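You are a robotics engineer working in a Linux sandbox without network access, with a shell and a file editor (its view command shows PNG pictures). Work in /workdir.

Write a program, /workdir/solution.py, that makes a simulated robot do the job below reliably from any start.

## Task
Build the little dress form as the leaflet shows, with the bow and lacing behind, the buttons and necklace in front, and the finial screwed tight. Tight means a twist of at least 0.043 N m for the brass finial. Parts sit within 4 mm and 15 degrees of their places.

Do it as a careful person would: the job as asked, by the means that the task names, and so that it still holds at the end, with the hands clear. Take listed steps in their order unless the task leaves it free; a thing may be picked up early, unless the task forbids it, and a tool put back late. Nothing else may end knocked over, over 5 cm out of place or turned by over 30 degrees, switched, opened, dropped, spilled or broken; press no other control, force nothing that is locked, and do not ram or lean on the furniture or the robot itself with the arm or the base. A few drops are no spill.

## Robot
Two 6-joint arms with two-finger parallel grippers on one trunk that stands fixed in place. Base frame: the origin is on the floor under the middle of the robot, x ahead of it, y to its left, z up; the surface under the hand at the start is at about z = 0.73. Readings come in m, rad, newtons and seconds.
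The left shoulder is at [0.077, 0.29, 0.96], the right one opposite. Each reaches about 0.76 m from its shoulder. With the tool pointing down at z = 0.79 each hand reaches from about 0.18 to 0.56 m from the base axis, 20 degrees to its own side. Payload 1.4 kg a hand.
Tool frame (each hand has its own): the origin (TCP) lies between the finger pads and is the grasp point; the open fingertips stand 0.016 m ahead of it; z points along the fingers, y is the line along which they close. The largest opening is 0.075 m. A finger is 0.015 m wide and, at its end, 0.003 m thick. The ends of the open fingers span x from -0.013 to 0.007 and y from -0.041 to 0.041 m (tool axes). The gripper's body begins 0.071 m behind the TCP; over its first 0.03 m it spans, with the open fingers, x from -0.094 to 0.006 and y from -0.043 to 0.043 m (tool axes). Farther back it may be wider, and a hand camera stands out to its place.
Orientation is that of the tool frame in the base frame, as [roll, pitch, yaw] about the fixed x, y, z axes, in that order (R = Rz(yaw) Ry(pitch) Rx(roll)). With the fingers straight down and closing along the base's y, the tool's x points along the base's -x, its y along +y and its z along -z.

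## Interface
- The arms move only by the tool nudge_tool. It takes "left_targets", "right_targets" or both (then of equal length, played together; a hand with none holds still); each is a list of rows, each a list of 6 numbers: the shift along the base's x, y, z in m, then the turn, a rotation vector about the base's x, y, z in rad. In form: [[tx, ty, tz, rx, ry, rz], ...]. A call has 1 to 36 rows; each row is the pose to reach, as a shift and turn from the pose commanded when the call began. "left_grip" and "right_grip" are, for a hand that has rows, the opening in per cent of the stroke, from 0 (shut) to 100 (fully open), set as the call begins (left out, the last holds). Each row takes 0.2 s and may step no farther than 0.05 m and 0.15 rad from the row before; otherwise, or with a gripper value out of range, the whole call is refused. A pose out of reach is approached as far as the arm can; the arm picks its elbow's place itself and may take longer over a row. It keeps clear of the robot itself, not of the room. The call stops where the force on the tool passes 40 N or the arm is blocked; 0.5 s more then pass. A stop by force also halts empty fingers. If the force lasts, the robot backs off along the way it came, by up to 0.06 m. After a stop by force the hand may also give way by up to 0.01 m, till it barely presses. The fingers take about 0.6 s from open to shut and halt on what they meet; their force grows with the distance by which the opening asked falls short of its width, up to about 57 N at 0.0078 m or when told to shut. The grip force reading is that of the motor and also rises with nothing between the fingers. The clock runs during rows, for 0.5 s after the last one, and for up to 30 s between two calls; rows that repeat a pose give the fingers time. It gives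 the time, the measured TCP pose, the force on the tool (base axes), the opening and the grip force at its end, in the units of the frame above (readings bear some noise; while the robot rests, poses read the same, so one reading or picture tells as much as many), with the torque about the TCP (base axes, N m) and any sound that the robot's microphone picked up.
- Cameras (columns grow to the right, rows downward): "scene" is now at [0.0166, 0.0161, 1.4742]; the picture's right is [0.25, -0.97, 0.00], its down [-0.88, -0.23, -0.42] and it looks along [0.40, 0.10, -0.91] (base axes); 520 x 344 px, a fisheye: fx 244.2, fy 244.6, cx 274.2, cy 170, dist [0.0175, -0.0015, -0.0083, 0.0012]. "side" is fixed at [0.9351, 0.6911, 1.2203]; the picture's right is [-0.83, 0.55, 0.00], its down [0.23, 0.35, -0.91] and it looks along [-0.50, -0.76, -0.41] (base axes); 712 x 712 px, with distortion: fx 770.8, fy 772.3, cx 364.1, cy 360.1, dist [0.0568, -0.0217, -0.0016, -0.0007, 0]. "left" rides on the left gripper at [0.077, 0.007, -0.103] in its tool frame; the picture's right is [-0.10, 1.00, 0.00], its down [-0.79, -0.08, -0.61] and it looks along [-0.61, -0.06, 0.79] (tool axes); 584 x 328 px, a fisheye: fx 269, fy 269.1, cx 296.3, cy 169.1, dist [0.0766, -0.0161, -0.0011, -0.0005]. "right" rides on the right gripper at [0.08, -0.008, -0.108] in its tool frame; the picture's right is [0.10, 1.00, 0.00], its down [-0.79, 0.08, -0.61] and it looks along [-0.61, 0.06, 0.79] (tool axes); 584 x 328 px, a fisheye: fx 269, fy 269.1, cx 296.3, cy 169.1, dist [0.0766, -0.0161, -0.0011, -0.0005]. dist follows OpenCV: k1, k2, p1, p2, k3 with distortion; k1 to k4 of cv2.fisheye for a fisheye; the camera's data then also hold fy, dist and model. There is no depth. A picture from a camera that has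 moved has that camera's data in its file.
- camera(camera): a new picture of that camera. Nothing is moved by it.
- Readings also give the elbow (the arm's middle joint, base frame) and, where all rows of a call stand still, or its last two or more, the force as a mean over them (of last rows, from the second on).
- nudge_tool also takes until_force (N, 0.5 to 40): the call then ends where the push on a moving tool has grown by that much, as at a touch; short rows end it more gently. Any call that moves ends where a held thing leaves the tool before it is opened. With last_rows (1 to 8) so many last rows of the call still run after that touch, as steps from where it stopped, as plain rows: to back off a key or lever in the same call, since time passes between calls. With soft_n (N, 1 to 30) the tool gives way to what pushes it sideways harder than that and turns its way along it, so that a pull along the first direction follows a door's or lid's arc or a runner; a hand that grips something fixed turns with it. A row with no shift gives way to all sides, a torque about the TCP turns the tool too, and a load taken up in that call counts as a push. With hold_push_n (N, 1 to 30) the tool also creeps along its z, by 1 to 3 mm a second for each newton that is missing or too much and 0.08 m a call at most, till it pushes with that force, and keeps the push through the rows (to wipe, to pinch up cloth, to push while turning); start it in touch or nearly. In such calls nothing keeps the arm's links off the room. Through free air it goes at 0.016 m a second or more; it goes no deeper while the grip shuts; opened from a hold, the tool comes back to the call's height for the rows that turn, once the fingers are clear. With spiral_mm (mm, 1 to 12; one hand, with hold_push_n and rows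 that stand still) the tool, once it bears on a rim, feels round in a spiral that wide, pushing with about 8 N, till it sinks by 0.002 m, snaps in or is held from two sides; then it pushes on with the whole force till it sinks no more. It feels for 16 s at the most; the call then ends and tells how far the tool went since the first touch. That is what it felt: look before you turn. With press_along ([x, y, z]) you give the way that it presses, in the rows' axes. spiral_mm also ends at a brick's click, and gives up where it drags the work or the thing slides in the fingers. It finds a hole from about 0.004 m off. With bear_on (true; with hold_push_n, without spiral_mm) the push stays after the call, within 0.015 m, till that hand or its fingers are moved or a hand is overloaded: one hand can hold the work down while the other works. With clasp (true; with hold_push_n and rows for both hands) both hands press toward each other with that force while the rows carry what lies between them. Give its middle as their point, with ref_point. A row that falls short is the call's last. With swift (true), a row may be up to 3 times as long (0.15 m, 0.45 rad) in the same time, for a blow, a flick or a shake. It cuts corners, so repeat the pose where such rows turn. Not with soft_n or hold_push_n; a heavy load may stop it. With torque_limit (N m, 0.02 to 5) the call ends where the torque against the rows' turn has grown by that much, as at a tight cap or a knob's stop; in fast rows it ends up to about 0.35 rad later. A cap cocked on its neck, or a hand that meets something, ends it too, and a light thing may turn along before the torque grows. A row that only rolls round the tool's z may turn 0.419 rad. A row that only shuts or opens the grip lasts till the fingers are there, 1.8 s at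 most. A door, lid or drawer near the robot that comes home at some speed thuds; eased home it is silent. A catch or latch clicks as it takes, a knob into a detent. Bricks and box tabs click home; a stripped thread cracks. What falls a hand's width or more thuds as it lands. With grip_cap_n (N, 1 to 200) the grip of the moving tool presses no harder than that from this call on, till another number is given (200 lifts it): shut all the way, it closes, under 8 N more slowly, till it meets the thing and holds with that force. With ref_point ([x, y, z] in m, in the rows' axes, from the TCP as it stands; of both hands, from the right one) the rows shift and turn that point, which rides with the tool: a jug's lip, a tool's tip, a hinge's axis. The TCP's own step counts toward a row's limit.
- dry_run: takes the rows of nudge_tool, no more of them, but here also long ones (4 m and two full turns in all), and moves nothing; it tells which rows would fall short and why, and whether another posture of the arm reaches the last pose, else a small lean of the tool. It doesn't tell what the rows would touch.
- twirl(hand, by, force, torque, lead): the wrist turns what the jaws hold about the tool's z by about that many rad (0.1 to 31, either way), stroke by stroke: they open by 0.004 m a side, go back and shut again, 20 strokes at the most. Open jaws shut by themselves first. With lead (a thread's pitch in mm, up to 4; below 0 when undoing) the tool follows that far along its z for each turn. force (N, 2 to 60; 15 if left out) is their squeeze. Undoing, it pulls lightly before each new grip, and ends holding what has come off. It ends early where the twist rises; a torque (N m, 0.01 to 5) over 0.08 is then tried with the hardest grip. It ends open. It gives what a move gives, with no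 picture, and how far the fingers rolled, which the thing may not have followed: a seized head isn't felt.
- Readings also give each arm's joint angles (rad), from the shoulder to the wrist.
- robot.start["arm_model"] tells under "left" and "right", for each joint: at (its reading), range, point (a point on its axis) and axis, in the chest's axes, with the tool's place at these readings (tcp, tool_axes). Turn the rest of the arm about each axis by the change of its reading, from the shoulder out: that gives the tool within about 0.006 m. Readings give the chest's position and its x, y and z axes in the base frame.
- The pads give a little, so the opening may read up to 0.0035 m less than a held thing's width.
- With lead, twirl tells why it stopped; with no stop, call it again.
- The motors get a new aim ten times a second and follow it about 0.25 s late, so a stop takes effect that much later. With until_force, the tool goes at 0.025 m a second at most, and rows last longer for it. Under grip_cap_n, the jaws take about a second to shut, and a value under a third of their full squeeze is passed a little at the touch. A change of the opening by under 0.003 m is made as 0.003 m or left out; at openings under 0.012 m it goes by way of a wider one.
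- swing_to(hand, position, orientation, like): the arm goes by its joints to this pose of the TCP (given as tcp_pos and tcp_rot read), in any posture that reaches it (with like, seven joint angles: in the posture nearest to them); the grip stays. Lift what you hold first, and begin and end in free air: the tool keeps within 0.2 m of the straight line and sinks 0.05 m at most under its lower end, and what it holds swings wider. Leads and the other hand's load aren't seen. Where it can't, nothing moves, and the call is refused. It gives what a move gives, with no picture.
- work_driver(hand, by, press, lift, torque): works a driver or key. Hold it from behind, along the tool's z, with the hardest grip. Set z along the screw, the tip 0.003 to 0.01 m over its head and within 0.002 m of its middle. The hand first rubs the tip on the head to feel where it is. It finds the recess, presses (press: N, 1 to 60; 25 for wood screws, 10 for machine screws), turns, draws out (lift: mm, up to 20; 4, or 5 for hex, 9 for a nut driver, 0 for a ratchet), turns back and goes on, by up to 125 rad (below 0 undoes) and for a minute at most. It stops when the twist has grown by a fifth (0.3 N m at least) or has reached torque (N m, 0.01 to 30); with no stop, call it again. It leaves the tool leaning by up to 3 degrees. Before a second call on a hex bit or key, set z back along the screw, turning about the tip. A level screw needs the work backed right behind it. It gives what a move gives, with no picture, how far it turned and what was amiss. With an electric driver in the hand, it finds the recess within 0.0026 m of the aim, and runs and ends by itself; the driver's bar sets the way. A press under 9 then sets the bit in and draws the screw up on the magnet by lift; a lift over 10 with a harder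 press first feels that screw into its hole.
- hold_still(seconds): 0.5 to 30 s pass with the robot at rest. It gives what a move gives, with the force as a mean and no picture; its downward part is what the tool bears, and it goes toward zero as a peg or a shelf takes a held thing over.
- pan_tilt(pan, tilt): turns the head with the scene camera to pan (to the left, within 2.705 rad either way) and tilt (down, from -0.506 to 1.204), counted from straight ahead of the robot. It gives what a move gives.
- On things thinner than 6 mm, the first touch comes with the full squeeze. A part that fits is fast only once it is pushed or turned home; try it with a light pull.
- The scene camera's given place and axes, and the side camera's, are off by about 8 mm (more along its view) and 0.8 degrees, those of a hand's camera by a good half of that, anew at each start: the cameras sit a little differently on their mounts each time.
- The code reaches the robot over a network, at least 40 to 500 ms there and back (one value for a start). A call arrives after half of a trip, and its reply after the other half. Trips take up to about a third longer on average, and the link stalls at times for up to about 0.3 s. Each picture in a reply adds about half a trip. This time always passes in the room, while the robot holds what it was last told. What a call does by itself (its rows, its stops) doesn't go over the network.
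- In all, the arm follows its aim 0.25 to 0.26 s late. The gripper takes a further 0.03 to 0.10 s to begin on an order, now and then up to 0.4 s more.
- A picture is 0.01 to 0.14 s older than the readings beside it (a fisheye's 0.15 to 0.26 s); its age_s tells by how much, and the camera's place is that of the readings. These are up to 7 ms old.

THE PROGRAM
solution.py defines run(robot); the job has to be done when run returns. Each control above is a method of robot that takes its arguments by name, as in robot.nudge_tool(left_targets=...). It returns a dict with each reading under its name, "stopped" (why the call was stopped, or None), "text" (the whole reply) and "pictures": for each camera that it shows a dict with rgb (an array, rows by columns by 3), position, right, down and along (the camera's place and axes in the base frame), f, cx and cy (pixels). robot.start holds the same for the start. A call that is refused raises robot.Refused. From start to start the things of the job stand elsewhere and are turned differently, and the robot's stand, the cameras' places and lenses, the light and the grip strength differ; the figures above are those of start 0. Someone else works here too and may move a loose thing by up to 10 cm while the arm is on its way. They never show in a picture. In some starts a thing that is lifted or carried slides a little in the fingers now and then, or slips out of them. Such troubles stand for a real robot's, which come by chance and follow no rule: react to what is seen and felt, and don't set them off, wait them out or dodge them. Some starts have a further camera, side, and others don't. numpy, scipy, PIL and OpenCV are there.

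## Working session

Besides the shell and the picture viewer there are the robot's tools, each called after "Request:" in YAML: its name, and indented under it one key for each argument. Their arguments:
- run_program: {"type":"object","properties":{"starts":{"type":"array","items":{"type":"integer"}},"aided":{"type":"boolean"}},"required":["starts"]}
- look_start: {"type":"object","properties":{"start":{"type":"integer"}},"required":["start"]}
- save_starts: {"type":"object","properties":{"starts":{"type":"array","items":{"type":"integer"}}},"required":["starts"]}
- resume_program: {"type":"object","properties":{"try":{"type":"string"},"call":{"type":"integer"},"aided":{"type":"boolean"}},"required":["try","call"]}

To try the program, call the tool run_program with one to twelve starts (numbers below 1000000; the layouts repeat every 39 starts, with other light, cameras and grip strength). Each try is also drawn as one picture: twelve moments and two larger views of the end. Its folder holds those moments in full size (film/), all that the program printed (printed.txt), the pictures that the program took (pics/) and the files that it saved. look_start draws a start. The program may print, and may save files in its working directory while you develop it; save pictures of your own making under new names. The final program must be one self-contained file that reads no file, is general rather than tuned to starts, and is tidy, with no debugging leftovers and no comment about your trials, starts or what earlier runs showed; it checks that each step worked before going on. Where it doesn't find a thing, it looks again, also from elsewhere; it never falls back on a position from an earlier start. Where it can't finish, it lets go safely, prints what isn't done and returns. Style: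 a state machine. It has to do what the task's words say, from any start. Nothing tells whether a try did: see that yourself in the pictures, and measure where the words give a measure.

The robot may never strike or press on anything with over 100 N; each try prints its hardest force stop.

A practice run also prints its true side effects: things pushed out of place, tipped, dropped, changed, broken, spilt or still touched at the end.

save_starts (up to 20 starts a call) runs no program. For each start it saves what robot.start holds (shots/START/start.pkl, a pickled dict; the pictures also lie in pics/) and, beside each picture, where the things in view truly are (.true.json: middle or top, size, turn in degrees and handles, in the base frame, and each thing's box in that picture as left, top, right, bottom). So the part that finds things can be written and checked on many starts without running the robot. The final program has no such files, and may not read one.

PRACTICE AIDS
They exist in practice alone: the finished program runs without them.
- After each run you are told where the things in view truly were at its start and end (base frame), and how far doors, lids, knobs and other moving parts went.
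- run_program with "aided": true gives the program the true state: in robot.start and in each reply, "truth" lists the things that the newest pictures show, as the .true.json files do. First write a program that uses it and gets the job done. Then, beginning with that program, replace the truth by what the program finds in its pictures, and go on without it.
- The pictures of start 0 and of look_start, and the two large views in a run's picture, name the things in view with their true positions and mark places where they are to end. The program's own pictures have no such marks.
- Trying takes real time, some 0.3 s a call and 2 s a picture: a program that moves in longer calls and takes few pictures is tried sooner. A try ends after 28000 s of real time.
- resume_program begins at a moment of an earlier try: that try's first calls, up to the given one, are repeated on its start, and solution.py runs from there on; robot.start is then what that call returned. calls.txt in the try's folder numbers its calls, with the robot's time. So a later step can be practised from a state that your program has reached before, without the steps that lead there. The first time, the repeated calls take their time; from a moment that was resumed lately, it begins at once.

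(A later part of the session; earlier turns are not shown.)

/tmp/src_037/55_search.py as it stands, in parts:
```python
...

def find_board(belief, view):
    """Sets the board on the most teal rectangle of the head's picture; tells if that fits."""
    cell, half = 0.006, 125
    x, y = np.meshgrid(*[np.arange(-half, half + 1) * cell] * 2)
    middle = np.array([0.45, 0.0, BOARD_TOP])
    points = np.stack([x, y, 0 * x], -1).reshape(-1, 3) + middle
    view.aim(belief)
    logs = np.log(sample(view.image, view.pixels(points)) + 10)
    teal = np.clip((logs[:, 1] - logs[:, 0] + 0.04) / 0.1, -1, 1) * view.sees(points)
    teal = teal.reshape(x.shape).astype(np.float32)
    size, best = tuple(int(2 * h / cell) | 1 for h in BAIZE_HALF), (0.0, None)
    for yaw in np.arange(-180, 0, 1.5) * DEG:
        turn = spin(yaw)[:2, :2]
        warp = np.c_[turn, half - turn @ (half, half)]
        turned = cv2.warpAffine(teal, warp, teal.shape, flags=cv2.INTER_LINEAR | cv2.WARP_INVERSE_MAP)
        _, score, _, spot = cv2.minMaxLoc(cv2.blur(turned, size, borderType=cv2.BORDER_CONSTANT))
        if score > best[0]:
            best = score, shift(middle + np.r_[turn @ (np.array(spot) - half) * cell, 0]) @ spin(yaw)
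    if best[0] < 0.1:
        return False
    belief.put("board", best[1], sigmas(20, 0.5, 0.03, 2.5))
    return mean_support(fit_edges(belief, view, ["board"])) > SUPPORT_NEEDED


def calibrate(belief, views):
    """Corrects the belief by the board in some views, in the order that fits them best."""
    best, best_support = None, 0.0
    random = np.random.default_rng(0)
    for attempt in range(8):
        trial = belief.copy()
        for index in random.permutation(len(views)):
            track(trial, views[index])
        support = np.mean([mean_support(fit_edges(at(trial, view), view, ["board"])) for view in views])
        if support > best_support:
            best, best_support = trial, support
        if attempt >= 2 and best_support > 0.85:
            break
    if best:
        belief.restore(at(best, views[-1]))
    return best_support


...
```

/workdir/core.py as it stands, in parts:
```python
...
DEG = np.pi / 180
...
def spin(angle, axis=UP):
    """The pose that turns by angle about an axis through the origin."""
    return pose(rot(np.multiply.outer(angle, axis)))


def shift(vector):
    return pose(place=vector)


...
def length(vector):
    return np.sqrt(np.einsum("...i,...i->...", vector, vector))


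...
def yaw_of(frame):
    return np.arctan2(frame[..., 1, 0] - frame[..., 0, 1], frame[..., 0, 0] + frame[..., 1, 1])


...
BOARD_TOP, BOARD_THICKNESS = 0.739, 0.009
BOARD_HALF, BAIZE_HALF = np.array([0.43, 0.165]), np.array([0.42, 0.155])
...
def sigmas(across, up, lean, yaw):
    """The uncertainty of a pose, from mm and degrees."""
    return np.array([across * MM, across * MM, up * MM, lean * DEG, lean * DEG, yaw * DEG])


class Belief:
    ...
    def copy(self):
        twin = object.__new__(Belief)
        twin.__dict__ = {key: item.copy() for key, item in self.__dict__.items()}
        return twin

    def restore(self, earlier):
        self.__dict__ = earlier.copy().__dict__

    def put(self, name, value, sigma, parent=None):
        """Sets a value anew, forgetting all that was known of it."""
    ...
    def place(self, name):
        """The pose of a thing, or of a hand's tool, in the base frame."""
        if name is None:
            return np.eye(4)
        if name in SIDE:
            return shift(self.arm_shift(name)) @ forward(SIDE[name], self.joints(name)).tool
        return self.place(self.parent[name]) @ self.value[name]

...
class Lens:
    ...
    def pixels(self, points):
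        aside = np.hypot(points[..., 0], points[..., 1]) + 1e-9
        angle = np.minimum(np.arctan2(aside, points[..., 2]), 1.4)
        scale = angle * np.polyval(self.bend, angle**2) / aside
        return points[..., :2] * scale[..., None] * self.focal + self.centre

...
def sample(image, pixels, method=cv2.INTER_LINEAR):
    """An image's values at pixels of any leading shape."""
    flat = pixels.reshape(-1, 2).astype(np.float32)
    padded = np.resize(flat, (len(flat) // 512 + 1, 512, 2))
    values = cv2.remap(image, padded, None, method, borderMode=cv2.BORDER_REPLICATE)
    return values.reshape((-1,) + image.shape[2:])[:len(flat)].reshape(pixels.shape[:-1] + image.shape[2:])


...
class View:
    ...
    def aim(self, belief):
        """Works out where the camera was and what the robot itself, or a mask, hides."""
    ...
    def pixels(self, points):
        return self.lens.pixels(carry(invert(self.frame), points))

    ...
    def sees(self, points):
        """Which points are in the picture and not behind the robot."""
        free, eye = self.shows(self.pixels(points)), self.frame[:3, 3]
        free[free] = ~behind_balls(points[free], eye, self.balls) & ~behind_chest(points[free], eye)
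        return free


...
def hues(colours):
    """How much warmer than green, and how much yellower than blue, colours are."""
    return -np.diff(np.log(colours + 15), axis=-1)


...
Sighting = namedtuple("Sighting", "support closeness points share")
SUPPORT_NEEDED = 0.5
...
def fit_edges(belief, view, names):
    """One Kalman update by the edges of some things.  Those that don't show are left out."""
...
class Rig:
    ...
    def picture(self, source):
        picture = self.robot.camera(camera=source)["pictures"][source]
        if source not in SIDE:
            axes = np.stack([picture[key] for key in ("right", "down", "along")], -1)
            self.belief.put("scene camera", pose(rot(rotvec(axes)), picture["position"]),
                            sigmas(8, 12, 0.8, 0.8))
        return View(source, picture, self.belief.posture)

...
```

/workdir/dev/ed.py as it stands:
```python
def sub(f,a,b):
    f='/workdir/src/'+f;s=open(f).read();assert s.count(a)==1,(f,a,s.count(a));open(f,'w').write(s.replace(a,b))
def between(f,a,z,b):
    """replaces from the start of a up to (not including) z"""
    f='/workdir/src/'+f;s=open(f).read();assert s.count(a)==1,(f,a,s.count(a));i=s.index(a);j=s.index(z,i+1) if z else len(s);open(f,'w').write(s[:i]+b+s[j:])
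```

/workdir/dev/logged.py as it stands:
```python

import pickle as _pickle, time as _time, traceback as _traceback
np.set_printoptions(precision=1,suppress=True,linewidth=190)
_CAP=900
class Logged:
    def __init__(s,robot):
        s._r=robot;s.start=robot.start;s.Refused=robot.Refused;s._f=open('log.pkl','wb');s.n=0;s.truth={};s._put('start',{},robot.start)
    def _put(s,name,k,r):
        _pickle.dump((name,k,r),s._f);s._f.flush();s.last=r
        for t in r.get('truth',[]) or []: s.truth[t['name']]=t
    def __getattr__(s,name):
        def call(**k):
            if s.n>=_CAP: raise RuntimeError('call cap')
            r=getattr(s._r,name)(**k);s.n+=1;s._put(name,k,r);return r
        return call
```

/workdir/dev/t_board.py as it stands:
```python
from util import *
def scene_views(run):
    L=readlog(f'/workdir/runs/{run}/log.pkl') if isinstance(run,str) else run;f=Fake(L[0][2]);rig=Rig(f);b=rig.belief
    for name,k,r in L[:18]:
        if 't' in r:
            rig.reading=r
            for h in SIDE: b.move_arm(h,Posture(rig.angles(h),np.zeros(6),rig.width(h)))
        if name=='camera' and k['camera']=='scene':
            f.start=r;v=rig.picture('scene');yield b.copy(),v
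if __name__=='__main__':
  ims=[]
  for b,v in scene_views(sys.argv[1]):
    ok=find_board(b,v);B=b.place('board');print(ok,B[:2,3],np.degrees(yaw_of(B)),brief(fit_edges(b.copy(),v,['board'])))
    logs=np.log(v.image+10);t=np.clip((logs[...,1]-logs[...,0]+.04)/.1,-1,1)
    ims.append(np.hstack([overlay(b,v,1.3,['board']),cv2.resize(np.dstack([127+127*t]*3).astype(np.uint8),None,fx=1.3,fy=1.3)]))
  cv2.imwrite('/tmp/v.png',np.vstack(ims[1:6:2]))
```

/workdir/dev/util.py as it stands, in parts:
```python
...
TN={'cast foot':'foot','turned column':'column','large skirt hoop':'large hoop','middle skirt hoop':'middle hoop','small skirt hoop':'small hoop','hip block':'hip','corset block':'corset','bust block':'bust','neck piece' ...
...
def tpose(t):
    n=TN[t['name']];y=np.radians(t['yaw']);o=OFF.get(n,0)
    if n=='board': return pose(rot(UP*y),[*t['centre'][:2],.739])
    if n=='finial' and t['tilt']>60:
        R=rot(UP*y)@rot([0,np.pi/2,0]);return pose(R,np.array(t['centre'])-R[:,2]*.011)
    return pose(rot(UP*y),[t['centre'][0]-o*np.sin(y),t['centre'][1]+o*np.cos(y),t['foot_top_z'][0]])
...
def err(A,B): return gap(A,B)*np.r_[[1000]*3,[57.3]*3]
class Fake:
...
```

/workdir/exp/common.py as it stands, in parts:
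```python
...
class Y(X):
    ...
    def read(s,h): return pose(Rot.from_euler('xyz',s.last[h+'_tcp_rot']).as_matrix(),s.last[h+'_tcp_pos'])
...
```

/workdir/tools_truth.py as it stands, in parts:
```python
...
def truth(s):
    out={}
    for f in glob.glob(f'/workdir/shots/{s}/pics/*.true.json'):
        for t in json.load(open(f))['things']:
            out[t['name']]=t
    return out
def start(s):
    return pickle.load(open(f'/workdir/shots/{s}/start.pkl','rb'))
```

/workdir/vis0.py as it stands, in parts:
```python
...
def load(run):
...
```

View /tmp/v.png

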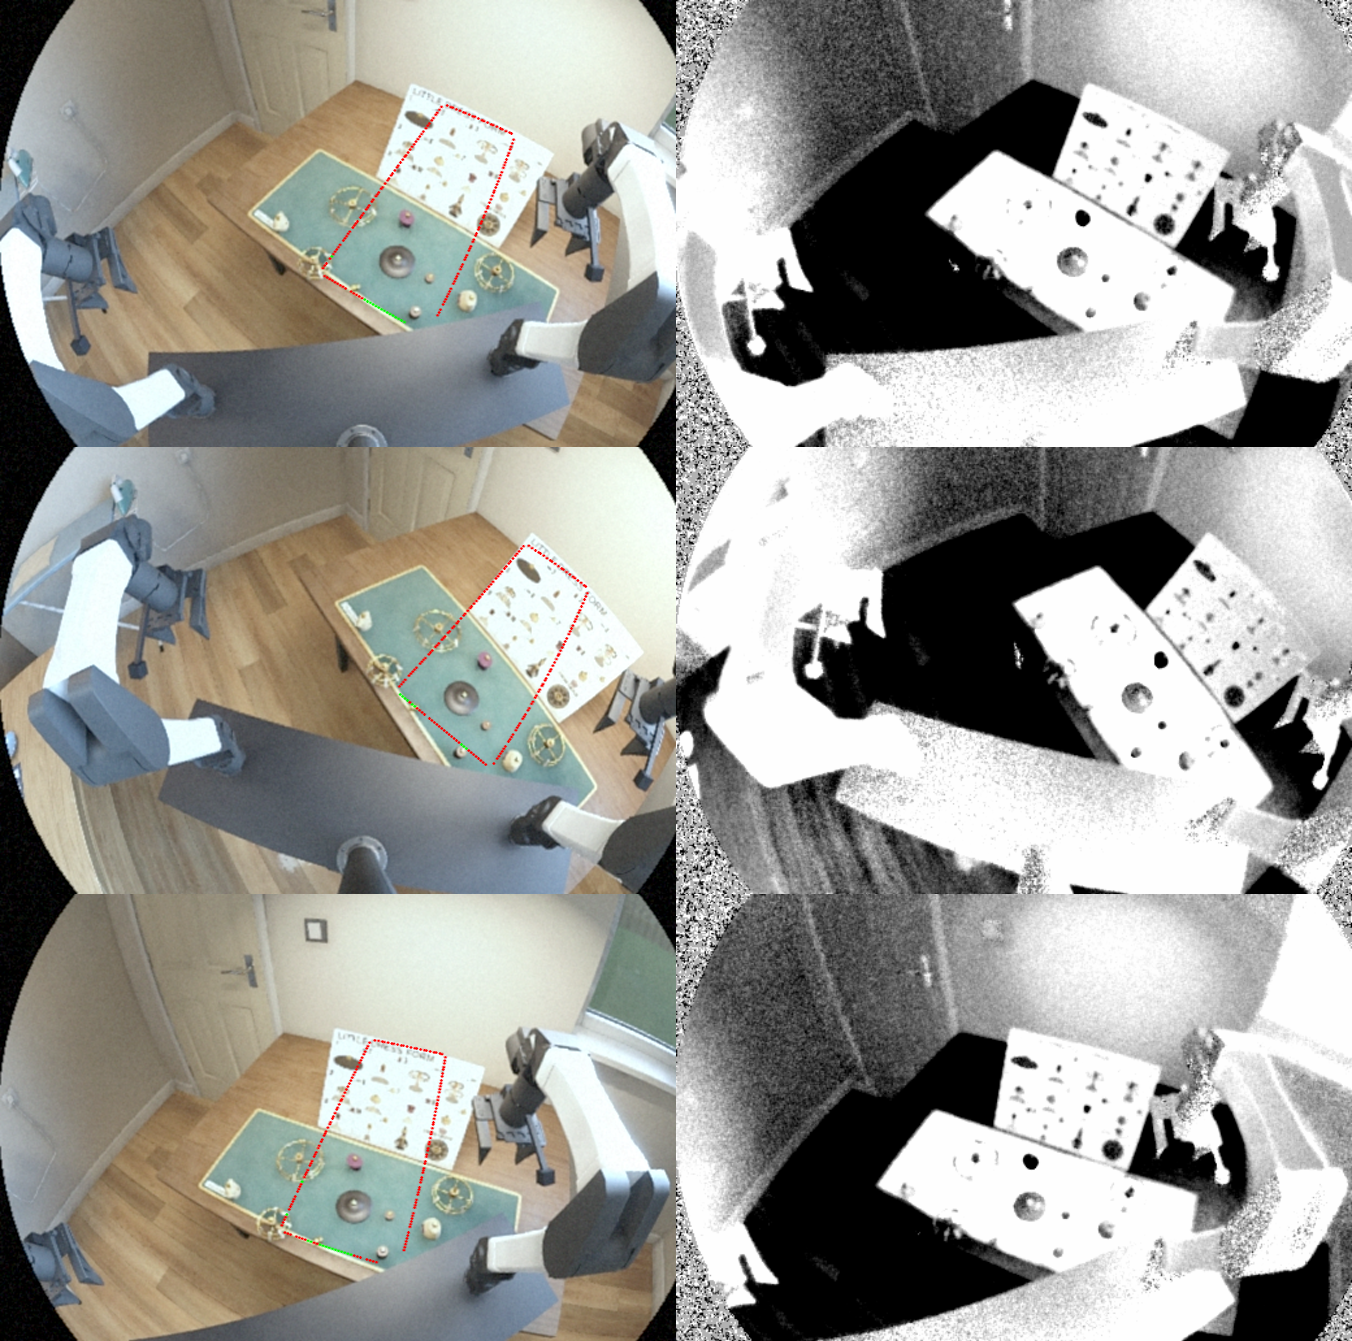

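```bash
cd /workdir/dev; python3 - <<'EOF'
from ed import *
between('55_search.py','def find_board(','def calibrate(','''def best_rectangle(chart, cell):
    """The pose, from a square chart's middle, of the baize-sized patch that is highest on it."""
    half, size = len(chart) // 2, tuple(int(2 * h / cell) | 1 for h in BAIZE_HALF)
    patches = []
    for yaw in np.arange(-180, 0, 1.5) * DEG:
        turn = spin(yaw)[:2, :2]
        warp = np.c_[turn, half - turn @ (half, half)]
        turned = cv2.warpAffine(chart, warp, chart.shape, flags=cv2.INTER_LINEAR | cv2.WARP_INVERSE_MAP)
        _, score, _, spot = cv2.minMaxLoc(cv2.blur(turned, size, borderType=cv2.BORDER_CONSTANT))
        patches.append((score, shift(np.r_[turn @ (np.array(spot) - half) * cell, 0]) @ spin(yaw)))
    return max(patches, key=lambda patch: patch[0])[1]


def find_board(belief, view):
    """Sets the board on the teal rectangle of the head's picture; tells if its rim shows there.

    How green the baize looks depends on the light, so several limits are tried.
    """
    cell, middle = 0.006, np.array([0.45, 0.0, BOARD_TOP])
    x, y = np.meshgrid(*[np.arange(-125, 126) * cell] * 2)
    points = np.stack([x, y, 0 * x], -1).reshape(-1, 3) + middle
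    view.aim(belief)
    shown, greenness = view.sees(points), -hues(sample(view.image, view.pixels(points)))[:, 0]
    trials = []
    for limit in np.arange(-0.16, 0.25, 0.08):
        teal = (np.clip((greenness - limit) / 0.1, -1, 1) * shown).reshape(x.shape).astype(np.float32)
        trial = belief.copy()
        trial.put("board", shift(middle) @ best_rectangle(teal, cell), sigmas(20, 0.5, 0.03, 2.5))
        seen = fit_edges(trial, view, ["board"]).get("board", Sighting(0, 0, 0, 0))
        trials.append((seen.support * seen.points / (seen.points + 30), trial))
    score, trial = max(trials, key=lambda each: each[0])
    belief.restore(trial)
    return score > 0.8 * SUPPORT_NEEDED


''')
EOF
bash build.sh x_full.py; export OMP_NUM_THREADS=1 OPENBLAS_NUM_THREADS=1; time python3 t_board.py 040_start210; cat ../tools_truth.py; ls ../shots | wc -l
```

```text
True [ 0.34 -0.22] -135.36887040187065 boa:0.94/83
True [ 0.38 -0.19] -135.29394344465703 boa:0.96/170
True [ 0.38 -0.19] -135.24957431252307 boa:0.96/169
True [ 0.39 -0.19] -135.29395972034638 boa:0.96/169
True [ 0.38 -0.19] -135.58166337052847 boa:0.96/167
True [ 0.38 -0.19] -135.36733827395668 boa:0.96/167
import json,glob,pickle,numpy as np
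def truth(s):
    out={}
    for f in glob.glob(f'/workdir/shots/{s}/pics/*.true.json'):
        for t in json.load(open(f))['things']:
            out[t['name']]=t
    return out
def start(s):
    return pickle.load(open(f'/workdir/shots/{s}/start.pkl','rb'))
39
real	0m5.571s
user	0m4.953s
sys	0m0.600s
```

Request:
save_starts:
  starts: [1000,1001,1002,1003,1004,1005,1006,1007,1008,1009,1010,1011,1012,1013,1014,1015,1016,1017,1018,1019]

```text
shots/1000: start.pkl, pics/000_scene.true.json, pics/000_right.true.json, pics/000_left.true.json, pics/000_side.true.json
shots/1001: start.pkl, pics/000_scene.true.json, pics/000_right.true.json, pics/000_left.true.json, pics/000_side.true.json
shots/1002: start.pkl, pics/000_scene.true.json, pics/000_right.true.json, pics/000_left.true.json, pics/000_side.true.json
shots/1003: start.pkl, pics/000_scene.true.json, pics/000_right.true.json, pics/000_left.true.json, pics/000_side.true.json
shots/1004: start.pkl, pics/000_scene.true.json, pics/000_right.true.json, pics/000_left.true.json, pics/000_side.true.json
shots/1005: start.pkl, pics/000_scene.true.json, pics/000_right.true.json, pics/000_left.true.json, pics/000_side.true.json
shots/1006: start.pkl, pics/000_scene.true.json, pics/000_right.true.json, pics/000_left.true.json, pics/000_side.true.json
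shots/1007: start.pkl, pics/000_scene.true.json, pics/000_right.true.json, pics/000_left.true.json, pics/000_side.true.json
shots/1008: start.pkl, pics/000_scene.true.json, pics/000_right.true.json, pics/000_left.true.json, pics/000_side.true.json
shots/1009: start.pkl, pics/000_scene.true.json, pics/000_right.true.json, pics/000_left.true.json, pics/000_side.true.json
shots/1010: start.pkl, pics/000_scene.true.json, pics/000_right.true.json, pics/000_left.true.json, pics/000_side.true.json
shots/1011: start.pkl, pics/000_scene.true.json, pics/000_right.true.json, pics/000_left.true.json, pics/000_side.true.json
shots/1012: start.pkl, pics/000_scene.true.json, pics/000_right.true.json, pics/000_left.true.json, pics/000_side.true.json
shots/1013: start.pkl, pics/000_scene.true.json, pics/000_right.true.json, pics/000_left.true.json, pics/000_side.true.json
shots/1014: start.pkl, pics/000_scene.true.json, pics/000_right.true.json, pics/000_left.true.json, pics/000_side.true.json
shots/1015: start.pkl, pics/000_scene.true.json, pics/000_right.true.json, pics/000_left.true.json, pics/000_side.true.json
shots/1016: start.pkl, pics/000_scene.true.json, pics/000_right.true.json, pics/000_left.true.json, pics/000_side.true.json
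shots/1017: start.pkl, pics/000_scene.true.json, pics/000_right.true.json, pics/000_left.true.json, pics/000_side.true.json
shots/1018: start.pkl, pics/000_scene.true.json, pics/000_right.true.json, pics/000_left.true.json, pics/000_side.true.json
shots/1019: start.pkl, pics/000_scene.true.json, pics/000_right.true.json, pics/000_left.true.json, pics/000_side.true.json
```

```bash
cd /workdir/dev; export OMP_NUM_THREADS=1 OPENBLAS_NUM_THREADS=1; cat > t_board2.py <<'EOF'
from t_board import *
import tools_truth as tt
def first(path,n=9):
    L=[]
    with open(path,'rb') as f:
        while len(L)<n:
            try: x=pickle.load(f)
            except EOFError: break
            L+= x if isinstance(x,list) else [x]
    return L[:n]
casts=[(1,1,1),(.9,1.03,1.05),(1.1,.97,.9)]
if sys.argv[1]=='shots':
  for s in list(range(39))+list(range(1000,1020)):
    st=tt.start(s);T={TN[n]:t for n,t in tt.truth(s).items() if n in TN};o=[]
    for c in casts[:1]:
        rig=Rig(Fake(st));v=rig.picture('scene');v.image=(v.image*np.float32(c)).clip(0,255);b=rig.belief;ok=find_board(b,v)
        F=tpose(T['board']);e=err(F,b.place('board'))
        o.append(f"{ok} {e[:2].round()} {e[5]:.0f}"+(' !!' if length(e[:2])>45 or abs(e[5])>4 else ''))
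    print(s,' | '.join(o),flush=True)
else:
  for run in sorted(glob.glob('/workdir/runs/03[5679]_*')+glob.glob('/workdir/runs/04*')):
    (b0,v),*_=list(scene_views(first(run+'/log.pkl',8)))[1:];im=v.image;o=[]
    for c in casts:
        b=b0.copy();v.image=(im*np.float32(c)).clip(0,255);ok=find_board(b,v);B=b.place('board');s=fit_edges(b.copy(),v,['board']).get('board')
        o.append(f"{ok} {(B[:2,3]*1000).round()} {np.degrees(yaw_of(B)):.0f} {s.support:.2f}")
    print(run[-12:],' | '.join(o),flush=True)
EOF
(python3 t_board2.py shots > /tmp/b1.txt &  python3 t_board2.py runs > /tmp/b2.txt; wait); grep -c . /tmp/b1.txt; grep "False\|!!" /tmp/b1.txt; cat /tmp/b2.txt
```

```text
6
035_start109 True [456. -92.] -134 0.97 | True [457. -92.] -134 0.97 | True [455. -93.] -134 0.98
035_start111 True [428. -75.] -136 0.96 | True [427. -75.] -136 0.96 | True [425. -78.] -136 0.95
035_start112 True [ 386. -100.] -136 0.99 | True [384. -99.] -136 0.99 | True [386. -99.] -136 0.99
035_start113 True [449. -38.] -90 0.99 | True [449. -39.] -90 0.99 | True [451. -39.] -90 0.99
035_start114 True [499.   7.] -135 0.94 | True [499.   7.] -135 0.94 | True [498.   6.] -135 0.95
035_start116 True [425. -76.] -135 0.99 | True [425. -76.] -135 0.99 | True [423. -81.] -135 0.99
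036_start117 True [ 533. -109.] -136 0.97 | True [ 533. -108.] -135 0.96 | True [ 533. -108.] -135 0.96
036_start121 True [404. -82.] -135 0.99 | True [402. -83.] -135 0.98 | True [402. -84.] -135 0.99
036_start122 True [ 492. -135.] -135 0.97 | True [ 491. -136.] -135 0.97 | True [ 491. -137.] -135 0.97
036_start127 True [454. -55.] -90 0.97 | True [454. -55.] -90 0.97 | True [454. -55.] -90 0.97
036_start130 True [ 495. -154.] -136 0.98 | True [ 494. -155.] -136 0.98 | True [ 494. -155.] -136 0.98
036_start151 True [ 388. -100.] -135 0.99 | True [389. -99.] -135 0.99 | True [389. -99.] -135 0.99
037_start157 True [458. -51.] -89 0.99 | True [459. -45.] -89 0.99 | True [459. -46.] -89 0.99
037_start158 True [495. -62.] -135 1.00 | True [496. -62.] -135 1.00 | True [494. -65.] -136 0.99
037_start162 True [529. -95.] -135 0.98 | True [529. -95.] -135 0.98 | True [529. -96.] -135 0.98
037_start163 True [ 456. -170.] -134 0.95 | True [ 455. -171.] -134 0.95 | True [ 456. -171.] -134 0.96
037_start179 True [ 423. -148.] -135 1.00 | True [ 423. -148.] -135 1.00 | True [ 422. -149.] -135 1.00
037_start180 True [455. -29.] -135 0.97 | True [455. -27.] -135 0.97 | True [454. -29.] -135 0.97
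039_start198 True [ 455. -111.] -135 0.93 | True [ 453. -112.] -135 0.93 | True [ 453. -113.] -135 0.94
039_start203 True [429. -58.] -134 0.95 | True [429. -58.] -134 0.95 | True [427. -61.] -134 0.95
039_start204 True [496. -45.] -134 0.98 | True [498. -45.] -134 0.98 | True [497. -45.] -134 0.98
039_start206 True [491.  -9.] -136 0.98 | True [491.  -8.] -136 0.98 | True [490.  -9.] -136 0.98
039_start207 True [495.  17.] -136 0.99 | True [495.  17.] -136 0.99 | True [494.  15.] -136 0.99
039_start209 True [ 456. -114.] -135 0.99 | True [ 456. -114.] -135 0.99 | True [ 453. -118.] -135 0.99
040_start210 True [ 381. -189.] -135 0.96 | True [ 381. -189.] -135 0.96 | True [ 381. -189.] -135 0.96
040_start211 True [430. -51.] -91 1.00 | True [433. -48.] -91 1.00 | True [434. -52.] -91 1.00
040_start212 True [ 431. -139.] -135 0.99 | True [ 431. -139.] -135 0.99 | True [ 430. -141.] -135 0.99
040_start213 True [430. -57.] -136 1.00 | True [430. -57.] -136 1.00 | True [428. -58.] -136 1.00
040_start214 True [ 391. -103.] -135 0.98 | True [ 390. -103.] -135 0.98 | True [ 391. -104.] -135 0.98
040_start215 True [ 458. -109.] -136 0.96 | True [ 457. -111.] -136 0.96 | True [ 457. -110.] -136 0.96Traceback (most recent call last):
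  File "/workdir/dev/t_board2.py", line 17, in <module>
    F=tpose(T['board']);e=err(F,b.place('board'))
            ~^^^^^^^^^
KeyError: 'board'
```

```bash
cd /workdir; ls; ls src dev; wc -l src/*.py core.py solution.py; ls runs | tail -15; cat dev/build.sh
```

```text
__pycache__
ba0.py
ba1.py
core.py
dev
exp
fit0.py
kin0.py
kin1.py
mont.py
pics
runs
shots
solution.py
src
start0
tagged.py
tools_truth.py
vis0.py
dev:
both.sh
build.sh
ed.py
fit_small.py
fitfinger.py
fitshape.py
logged.py
mk_small.py
resume.sh
s_arm.py
s_depth.py
s_fin.py
s_lower.py
s_reach.py
s_recon.py
s_tape.py
s_tight.py
s_watch.py
t_arm.py
t_arm2.py
t_bias.py
t_board.py
t_board2.py
t_box.py
t_busy.py
t_cal.py
t_creep.py
t_crop.py
t_fin.py
t_fin2.py
t_find.py
t_footyaw.py
t_head.py
t_kin.py
t_lay.py
t_lying.py
t_ortho.py
t_plan.py
t_search.py
t_track.py
t_track2.py
util.py
v_crop.py
v_fin.py
v_over.py
v_pics.py
v_small.py
x_full.py
x_survey.py
z.py

src:
10_geometry.py
20_kinematics.py
30_shapes.py
32_tables.py
34_parts.py
40_belief.py
50_vision.py
55_search.py
60_room.py
70_rig.py
75_views.py
80_plans.py
85_handling.py
88_finial.py
90_builder.py
   113 src/10_geometry.py
   118 src/20_kinematics.py
   132 src/30_shapes.py
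    34 src/32_tables.py
    38 src/34_parts.py
   176 src/40_belief.py
   403 src/50_vision.py
   297 src/55_search.py
   177 src/60_room.py
   149 src/70_rig.py
    87 src/75_views.py
   333 src/80_plans.py
   426 src/85_handling.py
   231 src/88_finial.py
   205 src/90_builder.py
  2919 core.py
  3023 solution.py
  8861 total
037_start179
037_start180
038_start162
039_start198
039_start203
039_start204
039_start206
039_start207
039_start209
040_start210
040_start211
040_start212
040_start213
040_start214
040_start215
#!/bin/bash
# build.sh [tail ...]: core.py from src; with tails also a logging solution.py
cd /workdir; cat src/*.py > core.py
if [ $# -gt 0 ]; then (cd dev; cat ../core.py logged.py "$@") > solution.py; fi
```

```bash
cd /workdir; bash dev/build.sh x_full.py; python3 -c "import ast;ast.parse(open('solution.py').read());print('ok')"; cat dev/logged.py dev/x_full.py
```

```text
ok

import pickle as _pickle, time as _time, traceback as _traceback
np.set_printoptions(precision=1,suppress=True,linewidth=190)
_CAP=900
class Logged:
    def __init__(s,robot):
        s._r=robot;s.start=robot.start;s.Refused=robot.Refused;s._f=open('log.pkl','wb');s.n=0;s.truth={};s._put('start',{},robot.start)
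    def _put(s,name,k,r):
        _pickle.dump((name,k,r),s._f);s._f.flush();s.last=r
        for t in r.get('truth',[]) or []: s.truth[t['name']]=t
    def __getattr__(s,name):
        def call(**k):
            if s.n>=_CAP: raise RuntimeError('call cap')
            r=getattr(s._r,name)(**k);s.n+=1;s._put(name,k,r);return r
        return call
import sys as _sys
_TN={'cast foot':'foot','turned column':'column','large skirt hoop':'large hoop','middle skirt hoop':'middle hoop','small skirt hoop':'small hoop','hip block':'hip','corset block':'corset','bust block':'bust','neck piece':'neck','brass finial':'finial','teal project board':'board'}
_OFF={'hip':-.005,'corset':.0026,'bust':.0033}
_SNAP=None
_run=run;_D={};_T0=_time.time()
def _note(*a):
    f=_D.setdefault('f',None) or _D.__setitem__('f',open('notes.txt','w')) or _D['f']
    r=_D['robot'];print(f"[{r.n} t{_D['rig'].reading['t']:.0f} c{_time.process_time():.0f}]",*a,file=f,flush=True)
def _plain(b): return dict(b.__dict__,posture={h:tuple(p) for h,p in b.posture.items()})
def _truth_errors(b,r):
    T={_TN[t['name']]:t for t in r.last.get('truth',[]) or [] if t['name'] in _TN};o=[]
    for n in b.parts():
        if n in T and (b.parent[n]!='board' or n==_D.get('name') or n=='foot'):
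            t=T[n];F=b.place(n);h=HEIGHT[n]+(0 if n=='finial' else .008 if n=='neck' else .011)
            c=carry(F,np.array([0,-_OFF.get(n,0),h/2]));e=(c-np.array(t['centre']))*1000
            y=wrap(np.degrees(yaw_of(F))-t['yaw'],360 if n in FACED else 90)
            o.append(f"{n[:3]}({e[0]:.1f},{e[1]:.1f},{e[2]:.1f}|{y:.0f}|{lean_of(F)*57.3:.0f}/{t['tilt']})")
    return ' '.join(o[:1]+o[1:][-3:])
def _wrap(owner,name,after=None,before=None):
    f=getattr(owner,name)
    def g(*a,**k):
        if before: before(*a,**k)
        x=f(*a,**k)
        if after: after(x,*a,**k)
        return x
    setattr(owner,name,g)
def _looked(v,rig,hand,skip=()):
    b=rig.belief;want=[n for n in v.seen if n in (hand,'board',_D.get('name')) or (n in ORDER and b.parent[n]!='board')]
    bad=[n for n in v.seen if n not in want and v.seen[n].support<.5 and v.seen[n].points>25]
    _note('look',hand[0],' '.join(f'{n[:3]}:{v.seen[n].support:.2f}/{v.seen[n].closeness:.2f}/{v.seen[n].points}' for n in want[:2]+want[2:][-3:]+bad),'||',_truth_errors(b,_D['robot']))
    _pickle.dump((_D['robot'].n,hand,_plain(b)),_D['bf']);_D['bf'].flush()
def _state(name):
    def before(s):
        m=s.move;extra=''
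        if name in('fetch','pull'):
            _D['name']=m.hold.name;T=s.belief.place(m.hold.name)@m.turn@m.grasp
            extra=f"{m.hold.name} {m.hand} ease {m.ease:.2f} tilt {np.degrees(np.arctan2(-T[2,0],-T[2,2])):.0f} skew {np.degrees(wrap(yaw_of(m.turn),np.pi/2)):.0f} "+('seat' if m.spot is None else f'spot {m.spot[:2,3]*1000} lean {lean_of(m.spot)*57.3:.0f}')
        if name=='recover': extra=str(s.setback)+' @'+' < '.join(f'{x.name}:{x.lineno}' for x in _traceback.extract_tb(s.setback.__traceback__)[:0:-1])
        _note('STATE',name,extra)
        if name=='decide' and not any(s.belief.held(h) for h in SIDE):
            _pickle.dump(dict(belief=_plain(s.belief),aims=s.rig.aims,tight=s.tight,last_places=s.last_places,turns=s.turns,start=_D['start']),open(f"snap_{_D['robot'].n:04d}.pkl",'wb'))
    return before
def _hooks():
    me=_sys.modules[__name__] if __name__ in _sys.modules else None
    G=type('G',(),{'__getattr__':lambda s,k:globals()[k],'__setattr__':lambda s,k,v:globals().__setitem__(k,v)})()
    _wrap(Rig,'look',_looked)
    _wrap(Rig,'glide',lambda x,rig,hand,*tools,**k:_note('glide',hand[0],'miss',miss_of(rig.belief,hand,tools[-1])*1000,gap(tools[-1],rig.belief.place(hand))[3:]*57.3))
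    _wrap(Rig,'travel',lambda x,rig,hand,goal,*a,**k:_note('travel',hand[0],'off',(rig.belief.joints(hand)-goal)*57.3))
    _wrap(Rig,'grip',lambda x,rig,hand,o:_note('grip',hand[0],f'{o*1000:.0f} -> {rig.width(hand)*1000:.1f}'))
    _wrap(G,'read_twist',lambda x,rig,*a:_note('twist unclear') if x is None else _note('twist',x*57.3,f'wind {wind_up(x)*57.3:.1f} thread {thread_left(rig.belief)*1000:.1f}',[(t['name'][:3],t['yaw']) for t in _D['robot'].last.get('truth',[]) or [] if 'hoop' in t['name'] or 'bust' in t['name'] or 'foot' in t['name'] or 'neck' in t['name']],_truth_errors(rig.belief,_D['robot'])))
    _wrap(G,'socket_yaw',lambda x,*a:_note('socket',x[0]*57.3,x[1]))
    _wrap(G,'watch',lambda x,*a,**k:_note('watch',x))
    _wrap(G,'find_on_form',lambda x,*a,**k:_note('find_on_form',x))
    Search.log=();_wrap(Search,'candidates',lambda x,S,*a:setattr(S,'log',list(S.log)+x))
    _wrap(Search,'find',lambda x,S,*a,**k:_note('found',' '.join(f'{n[:3]}:{max(g.score for g in S.log if g.name==n):.2f}'+('' if n in S.belief.value else '(MISSING)') for n in ORDER if any(g.name==n for g in S.log))))
    _wrap(G,'calibrate',lambda x,*a,**k:_note('calibrate',x))
    for n in ('find_board','survey','search','decide','pull','fetch','stage','put_aside','fit','take_finial','screw','inspect','straighten','recover','examine','finish'): _wrap(Builder,n,before=_state(n))
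_DROPS={}
_STOP_AT_SCREW=True
_STOP_AFTER=None
def _drops():
    import os
    todo={n:list(x) for n,x in _DROPS.get(int(os.getcwd().split('start')[-1].split('_')[0]),{}).items()};follow=Rig.follow
    def f(rig,hand,path,speeds,opening=None,rest=1):
        name=rig.belief.held(hand)
        to_seat=any(x.name=='line_up' for x in _traceback.extract_stack())
        if not todo.get(name) or len(path)<30 or np.ndim(speeds)==0: return follow(rig,hand,path,speeds,opening,rest)
        if todo[name][0] is None or (not to_seat and todo[name][0]>.55):
            if todo[name][0] is None: todo[name].pop(0)
            return follow(rig,hand,path,speeds,opening,rest)
        k=min(max(int(todo[name].pop(0)*len(path)),3),len(path)-4)
        follow(rig,hand,path[:k],speeds[:k],None,0);_note('DROP',name,(rig.belief.place(name)[:3,3]-rig.belief.place('foot')[:3,3])*1000)
        follow(rig,hand,path[k:k+4],speeds[k:k+4],rig.width(hand)+.008,0);rig.grip(hand,0.)
        raise Setback('the arm stopped: a held thing left the tool')
    Rig.follow=f
    if _STOP_AT_SCREW: Builder.screw=lambda s:s.sweep.let_go() or s.sweep.leave()
def run(robot):
    if _DROPS: _drops()
    robot=_D['robot']=Logged(robot);_D['bf']=open('beliefs.pkl','wb');_hooks()
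    _D['start']=robot.start;snap=_pickle.load(open(_SNAP,'rb')) if _SNAP else None
    if snap: now=robot.start;robot.start=_D['start']=dict(now,pictures=snap['start']['pictures'])
    builder=Builder(robot);_D['rig']=rig=builder.rig
    if snap:
        robot.start=snap['start'];rig.blank=Rig(robot).blank
        snap['belief'].setdefault('failures',{h:() for h in SIDE});rig.belief.__dict__=dict(snap['belief'],posture={h:Posture(*p) for h,p in snap['belief']['posture'].items()})
        rig.aims=snap['aims'];builder.tight=snap['tight'];builder.last_places=snap['last_places'];builder.turns=snap.get('turns',0);builder.tumbled=True;builder.find_board=builder.decide
    try: builder.run()
    except Exception: _traceback.print_exc(file=_sys.stdout)
    import resource;_note('END rss',resource.getrusage(resource.RUSAGE_SELF).ru_maxrss//1024,'wall',round(_time.time()-_T0))
```

Request:
run_program:
  starts: [249,216,217,220,221,222]

```text
start 249: the program ran to its end; ended at 957 s after 565 calls; force stops 0; side effects: none; picture: runs/042_start249/film.png
truly, at the start (base frame, m): cast foot middle [0.368, -0.156, 0.752], turned -135.0 degrees; turned column middle [0.224, -0.168, 0.759], turned 173.0 degrees; large skirt hoop middle [0.555, -0.067, 0.755], turned -120.0 degrees; middle skirt hoop middle [0.293, -0.409, 0.755], turned 132.0 degrees; small skirt hoop middle [0.395, 0.053, 0.755], turned 154.0 degrees; hip block middle [0.232, -0.305, 0.758], turned -23.0 degrees; corset block middle [0.48, -0.202, 0.76], turned -160.0 degrees; bust block middle [0.521, 0.136, 0.761], turned -12.0 degrees; neck piece middle [0.306, -0.226, 0.752], turned -45.0 degrees; brass finial middle [0.311, -0.041, 0.748], turned -85.0 degrees; teal project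 board middle [0.389, -0.177, 0.734], turned -135.0 degrees; dress form leaflet middle [0.58, -0.371, 0.863], turned -135.0 degrees
truly, at the end (base frame, m): cast foot middle [0.368, -0.155, 0.752], turned -135.0 degrees; turned column middle [0.368, -0.155, 0.775], turned -137.0 degrees; large skirt hoop middle [0.369, -0.155, 0.801], turned -137.0 degrees; middle skirt hoop middle [0.369, -0.155, 0.823], turned 46.0 degrees; small skirt hoop middle [0.369, -0.155, 0.845], turned 134.0 degrees; hip block middle [0.372, -0.158, 0.87], turned -134.0 degrees; corset block middle [0.367, -0.153, 0.9], turned -135.0 degrees; bust block middle [0.366, -0.152, 0.933], turned -133.0 degrees; neck piece middle [0.368, -0.155, 0.958], turned 44.0 degrees; brass finial middle [0.368, -0.155, 0.973], turned 100.0 degrees; teal project board middle [0.389, -0.177, 0.734], turned -135.0 degrees; dress form leaflet middle [0.58, -0.371, 0.863], turned -135.0 degrees
Setback: the finial isn't where it was expected.
The dress form is built.

start 216: the program ran to its end; ended at 746 s after 557 calls; force stops 0; side effects: none; picture: runs/042_start216/film.png
truly, at the start (base frame, m): cast foot middle [0.43, -0.002, 0.752], turned -135.0 degrees; turned column middle [0.286, 0.03, 0.759], turned 154.0 degrees; large skirt hoop middle [0.618, 0.085, 0.755], turned -120.0 degrees; middle skirt hoop middle [0.356, -0.179, 0.755], turned -110.0 degrees; small skirt hoop middle [0.464, 0.176, 0.755], turned -69.0 degrees; hip block middle [0.258, -0.089, 0.758], turned 25.0 degrees; corset block middle [0.542, -0.05, 0.76], turned -160.0 degrees; bust block middle [0.55, 0.282, 0.761], turned -177.0 degrees; neck piece middle [0.468, -0.119, 0.752],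 turned -125.0 degrees; brass finial middle [0.398, 0.116, 0.748], turned 139.0 degrees; teal project board middle [0.451, -0.024, 0.734], turned -135.0 degrees; dress form leaflet middle [0.684, -0.196, 0.863], turned -136.0 degrees
truly, at the end (base frame, m): cast foot middle [0.431, -0.002, 0.752], turned -136.0 degrees; turned column middle [0.431, -0.002, 0.775], turned 129.0 degrees; large skirt hoop middle [0.43, -0.002, 0.801], turned -140.0 degrees; middle skirt hoop middle [0.43, -0.002, 0.823], turned -135.0 degrees; small skirt hoop middle [0.43, -0.002, 0.845], turned -133.0 degrees; hip block middle [0.433, -0.006, 0.87], turned -138.0 degrees; corset block middle [0.428, 0.001, 0.9], turned -139.0 degrees; bust block middle [0.428, 0.001, 0.933], turned -134.0 degrees; neck piece middle [0.43, -0.002, 0.958], turned -136.0 degrees; brass finial middle [0.43, -0.002, 0.973], turned -148.0 degrees
The dress form is built.

start 217: the program ran to its end; ended at 935 s after 600 calls; force stops 0; side effects: none; picture: runs/042_start217/film.png
truly, at the start (base frame, m): cast foot middle [0.475, 0.039, 0.752], turned -134.0 degrees; turned column middle [0.374, 0.043, 0.759], turned -51.0 degrees; large skirt hoop middle [0.661, 0.13, 0.755], turned -119.0 degrees; middle skirt hoop middle [0.396, -0.149, 0.755], turned -154.0 degrees; small skirt hoop middle [0.533, 0.192, 0.755], turned -104.0 degrees; hip block middle [0.304, -0.05, 0.758], turned 26.0 degrees; corset block middle [0.588, -0.006, 0.76], turned -159.0 degrees; bust block middle [0.636, 0.293, 0.761], turned -11.0 degrees; neck piece middle [0.515, -0.077, 0.752], turned -124.0 degrees; brass finial middle [0.425, 0.117, 0.748], turned 178.0 degrees; teal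 project board middle [0.496, 0.019, 0.734], turned -134.0 degrees; dress form leaflet middle [0.686, -0.191, 0.863], turned -135.0 degrees
truly, at the end (base frame, m): cast foot middle [0.475, 0.04, 0.752], turned -135.0 degrees; turned column middle [0.475, 0.039, 0.775], turned -45.0 degrees; large skirt hoop middle [0.474, 0.039, 0.801], turned -135.0 degrees; middle skirt hoop middle [0.474, 0.039, 0.823], turned -131.0 degrees; small skirt hoop middle [0.474, 0.039, 0.845], turned -131.0 degrees; hip block middle [0.478, 0.036, 0.87], turned -130.0 degrees; corset block middle [0.472, 0.041, 0.9], turned -133.0 degrees; bust block middle [0.471, 0.041, 0.933], turned -131.0 degrees; neck piece middle [0.474, 0.039, 0.958], turned -134.0 degrees; brass finial middle [0.474, 0.039, 0.973], turned -179.0 degrees
Setback: the neck can't be lined up.
The dress form is built.

start 220: the program ran to its end; ended at 851 s after 610 calls; force stops 0; side effects: none; picture: runs/042_start220/film.png
truly, at the start (base frame, m): cast foot middle [0.438, -0.085, 0.752], turned -135.0 degrees; turned column middle [0.293, -0.134, 0.759], turned 46.0 degrees; large skirt hoop middle [0.626, 0.003, 0.755], turned -120.0 degrees; middle skirt hoop middle [0.353, -0.334, 0.755], turned -124.0 degrees; small skirt hoop middle [0.552, 0.189, 0.755], turned 54.0 degrees; hip block middle [0.352, -0.031, 0.758], turned 145.0 degrees; corset block middle [0.55, -0.132, 0.76], turned -160.0 degrees; bust block middle [0.677, 0.154, 0.761], turned 24.0 degrees; neck piece middle [0.47, -0.264, 0.752], turned -163.0 degrees; brass finial middle [0.457, 0.149, 0.739], turned -51.0 degrees; teal project board middle [0.46, -0.106, 0.734], turned -135.0 degrees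; dress form leaflet middle [0.664, -0.294, 0.863], turned -134.0 degrees
truly, at the end (base frame, m): cast foot middle [0.439, -0.085, 0.752], turned -135.0 degrees; turned column middle [0.438, -0.085, 0.775], turned 131.0 degrees; large skirt hoop middle [0.438, -0.085, 0.801], turned -138.0 degrees; middle skirt hoop middle [0.438, -0.086, 0.823], turned 136.0 degrees; small skirt hoop middle [0.438, -0.085, 0.845], turned -44.0 degrees; hip block middle [0.442, -0.089, 0.87], turned -137.0 degrees; corset block middle [0.436, -0.084, 0.9], turned -137.0 degrees; bust block middle [0.436, -0.083, 0.933], turned -133.0 degrees; neck piece middle [0.438, -0.086, 0.958], turned -136.0 degrees; brass finial middle [0.438, -0.086, 0.973], turned -61.0 degrees
The dress form is built.

start 221: the program ran to its end; ended at 1162 s after 605 calls; force stops 0; side effects: none; picture: runs/042_start221/film.png
truly, at the start (base frame, m): cast foot middle [0.474, -0.05, 0.752], turned -135.0 degrees; turned column middle [0.385, 0.044, 0.759], turned -101.0 degrees; large skirt hoop middle [0.661, 0.039, 0.755], turned -120.0 degrees; middle skirt hoop middle [0.397, -0.275, 0.755], turned -146.0 degrees; small skirt hoop middle [0.534, 0.102, 0.755], turned -105.0 degrees; hip block middle [0.34, -0.046, 0.758], turned -139.0 degrees; corset block middle [0.586, -0.096, 0.76], turned -160.0 degrees; bust block middle [0.702, 0.202, 0.761], turned -173.0 degrees; neck piece middle [0.513, -0.166, 0.752], turned -125.0 degrees; brass finial middle [0.468, 0.169, 0.739], turned 60.0 degrees; teal project board middle [0.495, -0.071, 0.734], turned -135.0 degrees
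truly, at the end (base frame, m): cast foot middle [0.534, -0.023, 0.752], turned -135.0 degrees; turned column middle [0.534, -0.023, 0.775], turned -44.0 degrees; large skirt hoop middle [0.534, -0.023, 0.801], turned -134.0 degrees; middle skirt hoop middle [0.534, -0.023, 0.823], turned -134.0 degrees; small skirt hoop middle [0.534, -0.022, 0.845], turned -134.0 degrees; hip block middle [0.538, -0.025, 0.87], turned -132.0 degrees; corset block middle [0.532, -0.02, 0.9], turned -135.0 degrees; bust block middle [0.532, -0.019, 0.933], turned -135.0 degrees; neck piece middle [0.534, -0.022, 0.958], turned -45.0 degrees; brass finial middle [0.342, -0.207, 0.75], turned 147.0 degrees
Setback: the foot isn't where it was expected.
Setback: the finial is out of reach as it seems to lie.
Setback: the finial is out of reach as it seems to lie.
Setback: the finial is out of reach as it seems to lie.
Setback: the finial is out of reach as it seems to lie.
Setback: the finial is out of reach as it seems to lie.
Setback: the finial is out of reach as it seems to lie.
Setback: the finial is out of reach as it seems to lie.
Setback: the finial is out of reach as it seems to lie.
Setback: the finial is out of reach as it seems to lie.
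Setback: the finial is out of reach as it seems to lie.
Setback: the finial is out of reach as it seems to lie.
Setback: the finial is out of reach as it seems to lie.
Setback: the finial is out of reach as it seems to lie.
Setback: the finial is out of reach as it seems to lie.
Setback: the finial is out of reach as it seems to lie.
Setback: the finial is out of reach as it seems to lie.
Setback: the finial is out of reach as it seems to lie.
Setback: the finial is out of reach as it seems to lie.
Setback: the finial is out of reach as it seems to lie.
Setback: the finial is out of reach as it seems to lie.
Setback: the finial is out of reach as it seems to lie.
Setback: the finial is out of reach as it seems to lie.
Setback: the finial is out of reach as it seems to lie.
Setback: the finial is out of reach as it seems to lie.
Setback: the finial is out of reach as it seems to lie.
Not done: the finial isn't fitted.

start 222: the program ran to its end; ended at 1039 s after 571 calls; force stops 0; side effects: none; picture: runs/042_start222/film.png
truly, at the start (base frame, m): cast foot middle [0.405, -0.068, 0.752], turned -90.0 degrees; turned column middle [0.311, 0.082, 0.759], turned -119.0 degrees; large skirt hoop middle [0.476, 0.126, 0.755], turned -75.0 degrees; middle skirt hoop middle [0.506, -0.285, 0.755], turned 155.0 degrees; small skirt hoop middle [0.29, -0.086, 0.755], turned -95.0 degrees; hip block middle [0.372, -0.248, 0.758], turned 3.0 degrees; corset block middle [0.518, -0.022, 0.76], turned -115.0 degrees; bust block middle [0.339, 0.268, 0.761], turned 8.0 degrees; neck piece middle [0.515, -0.124, 0.752], turned -80.0 degrees; brass finial middle [0.257, 0.098, 0.738], turned -156.0 degrees; teal project board middle [0.435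, -0.068, 0.734], turned -90.0 degrees
truly, at the end (base frame, m): cast foot middle [0.406, -0.068, 0.752], turned -91.0 degrees; turned column middle [0.406, -0.068, 0.775], turned 175.0 degrees; large skirt hoop middle [0.405, -0.068, 0.801], turned 176.0 degrees; middle skirt hoop middle [0.405, -0.068, 0.823], turned 90.0 degrees; small skirt hoop middle [0.405, -0.068, 0.845], turned -88.0 degrees; hip block middle [0.41, -0.068, 0.87], turned -86.0 degrees; corset block middle [0.403, -0.068, 0.9], turned -87.0 degrees; bust block middle [0.402, -0.068, 0.933], turned -89.0 degrees; neck piece middle [0.406, -0.068, 0.958], turned 179.0 degrees; brass finial middle [0.406, -0.068, 0.973], turned -73.0 degrees
Setback: the finial lies otherwise than was thought.
Setback: the finial lies otherwise than was thought.
The dress form is built.
```

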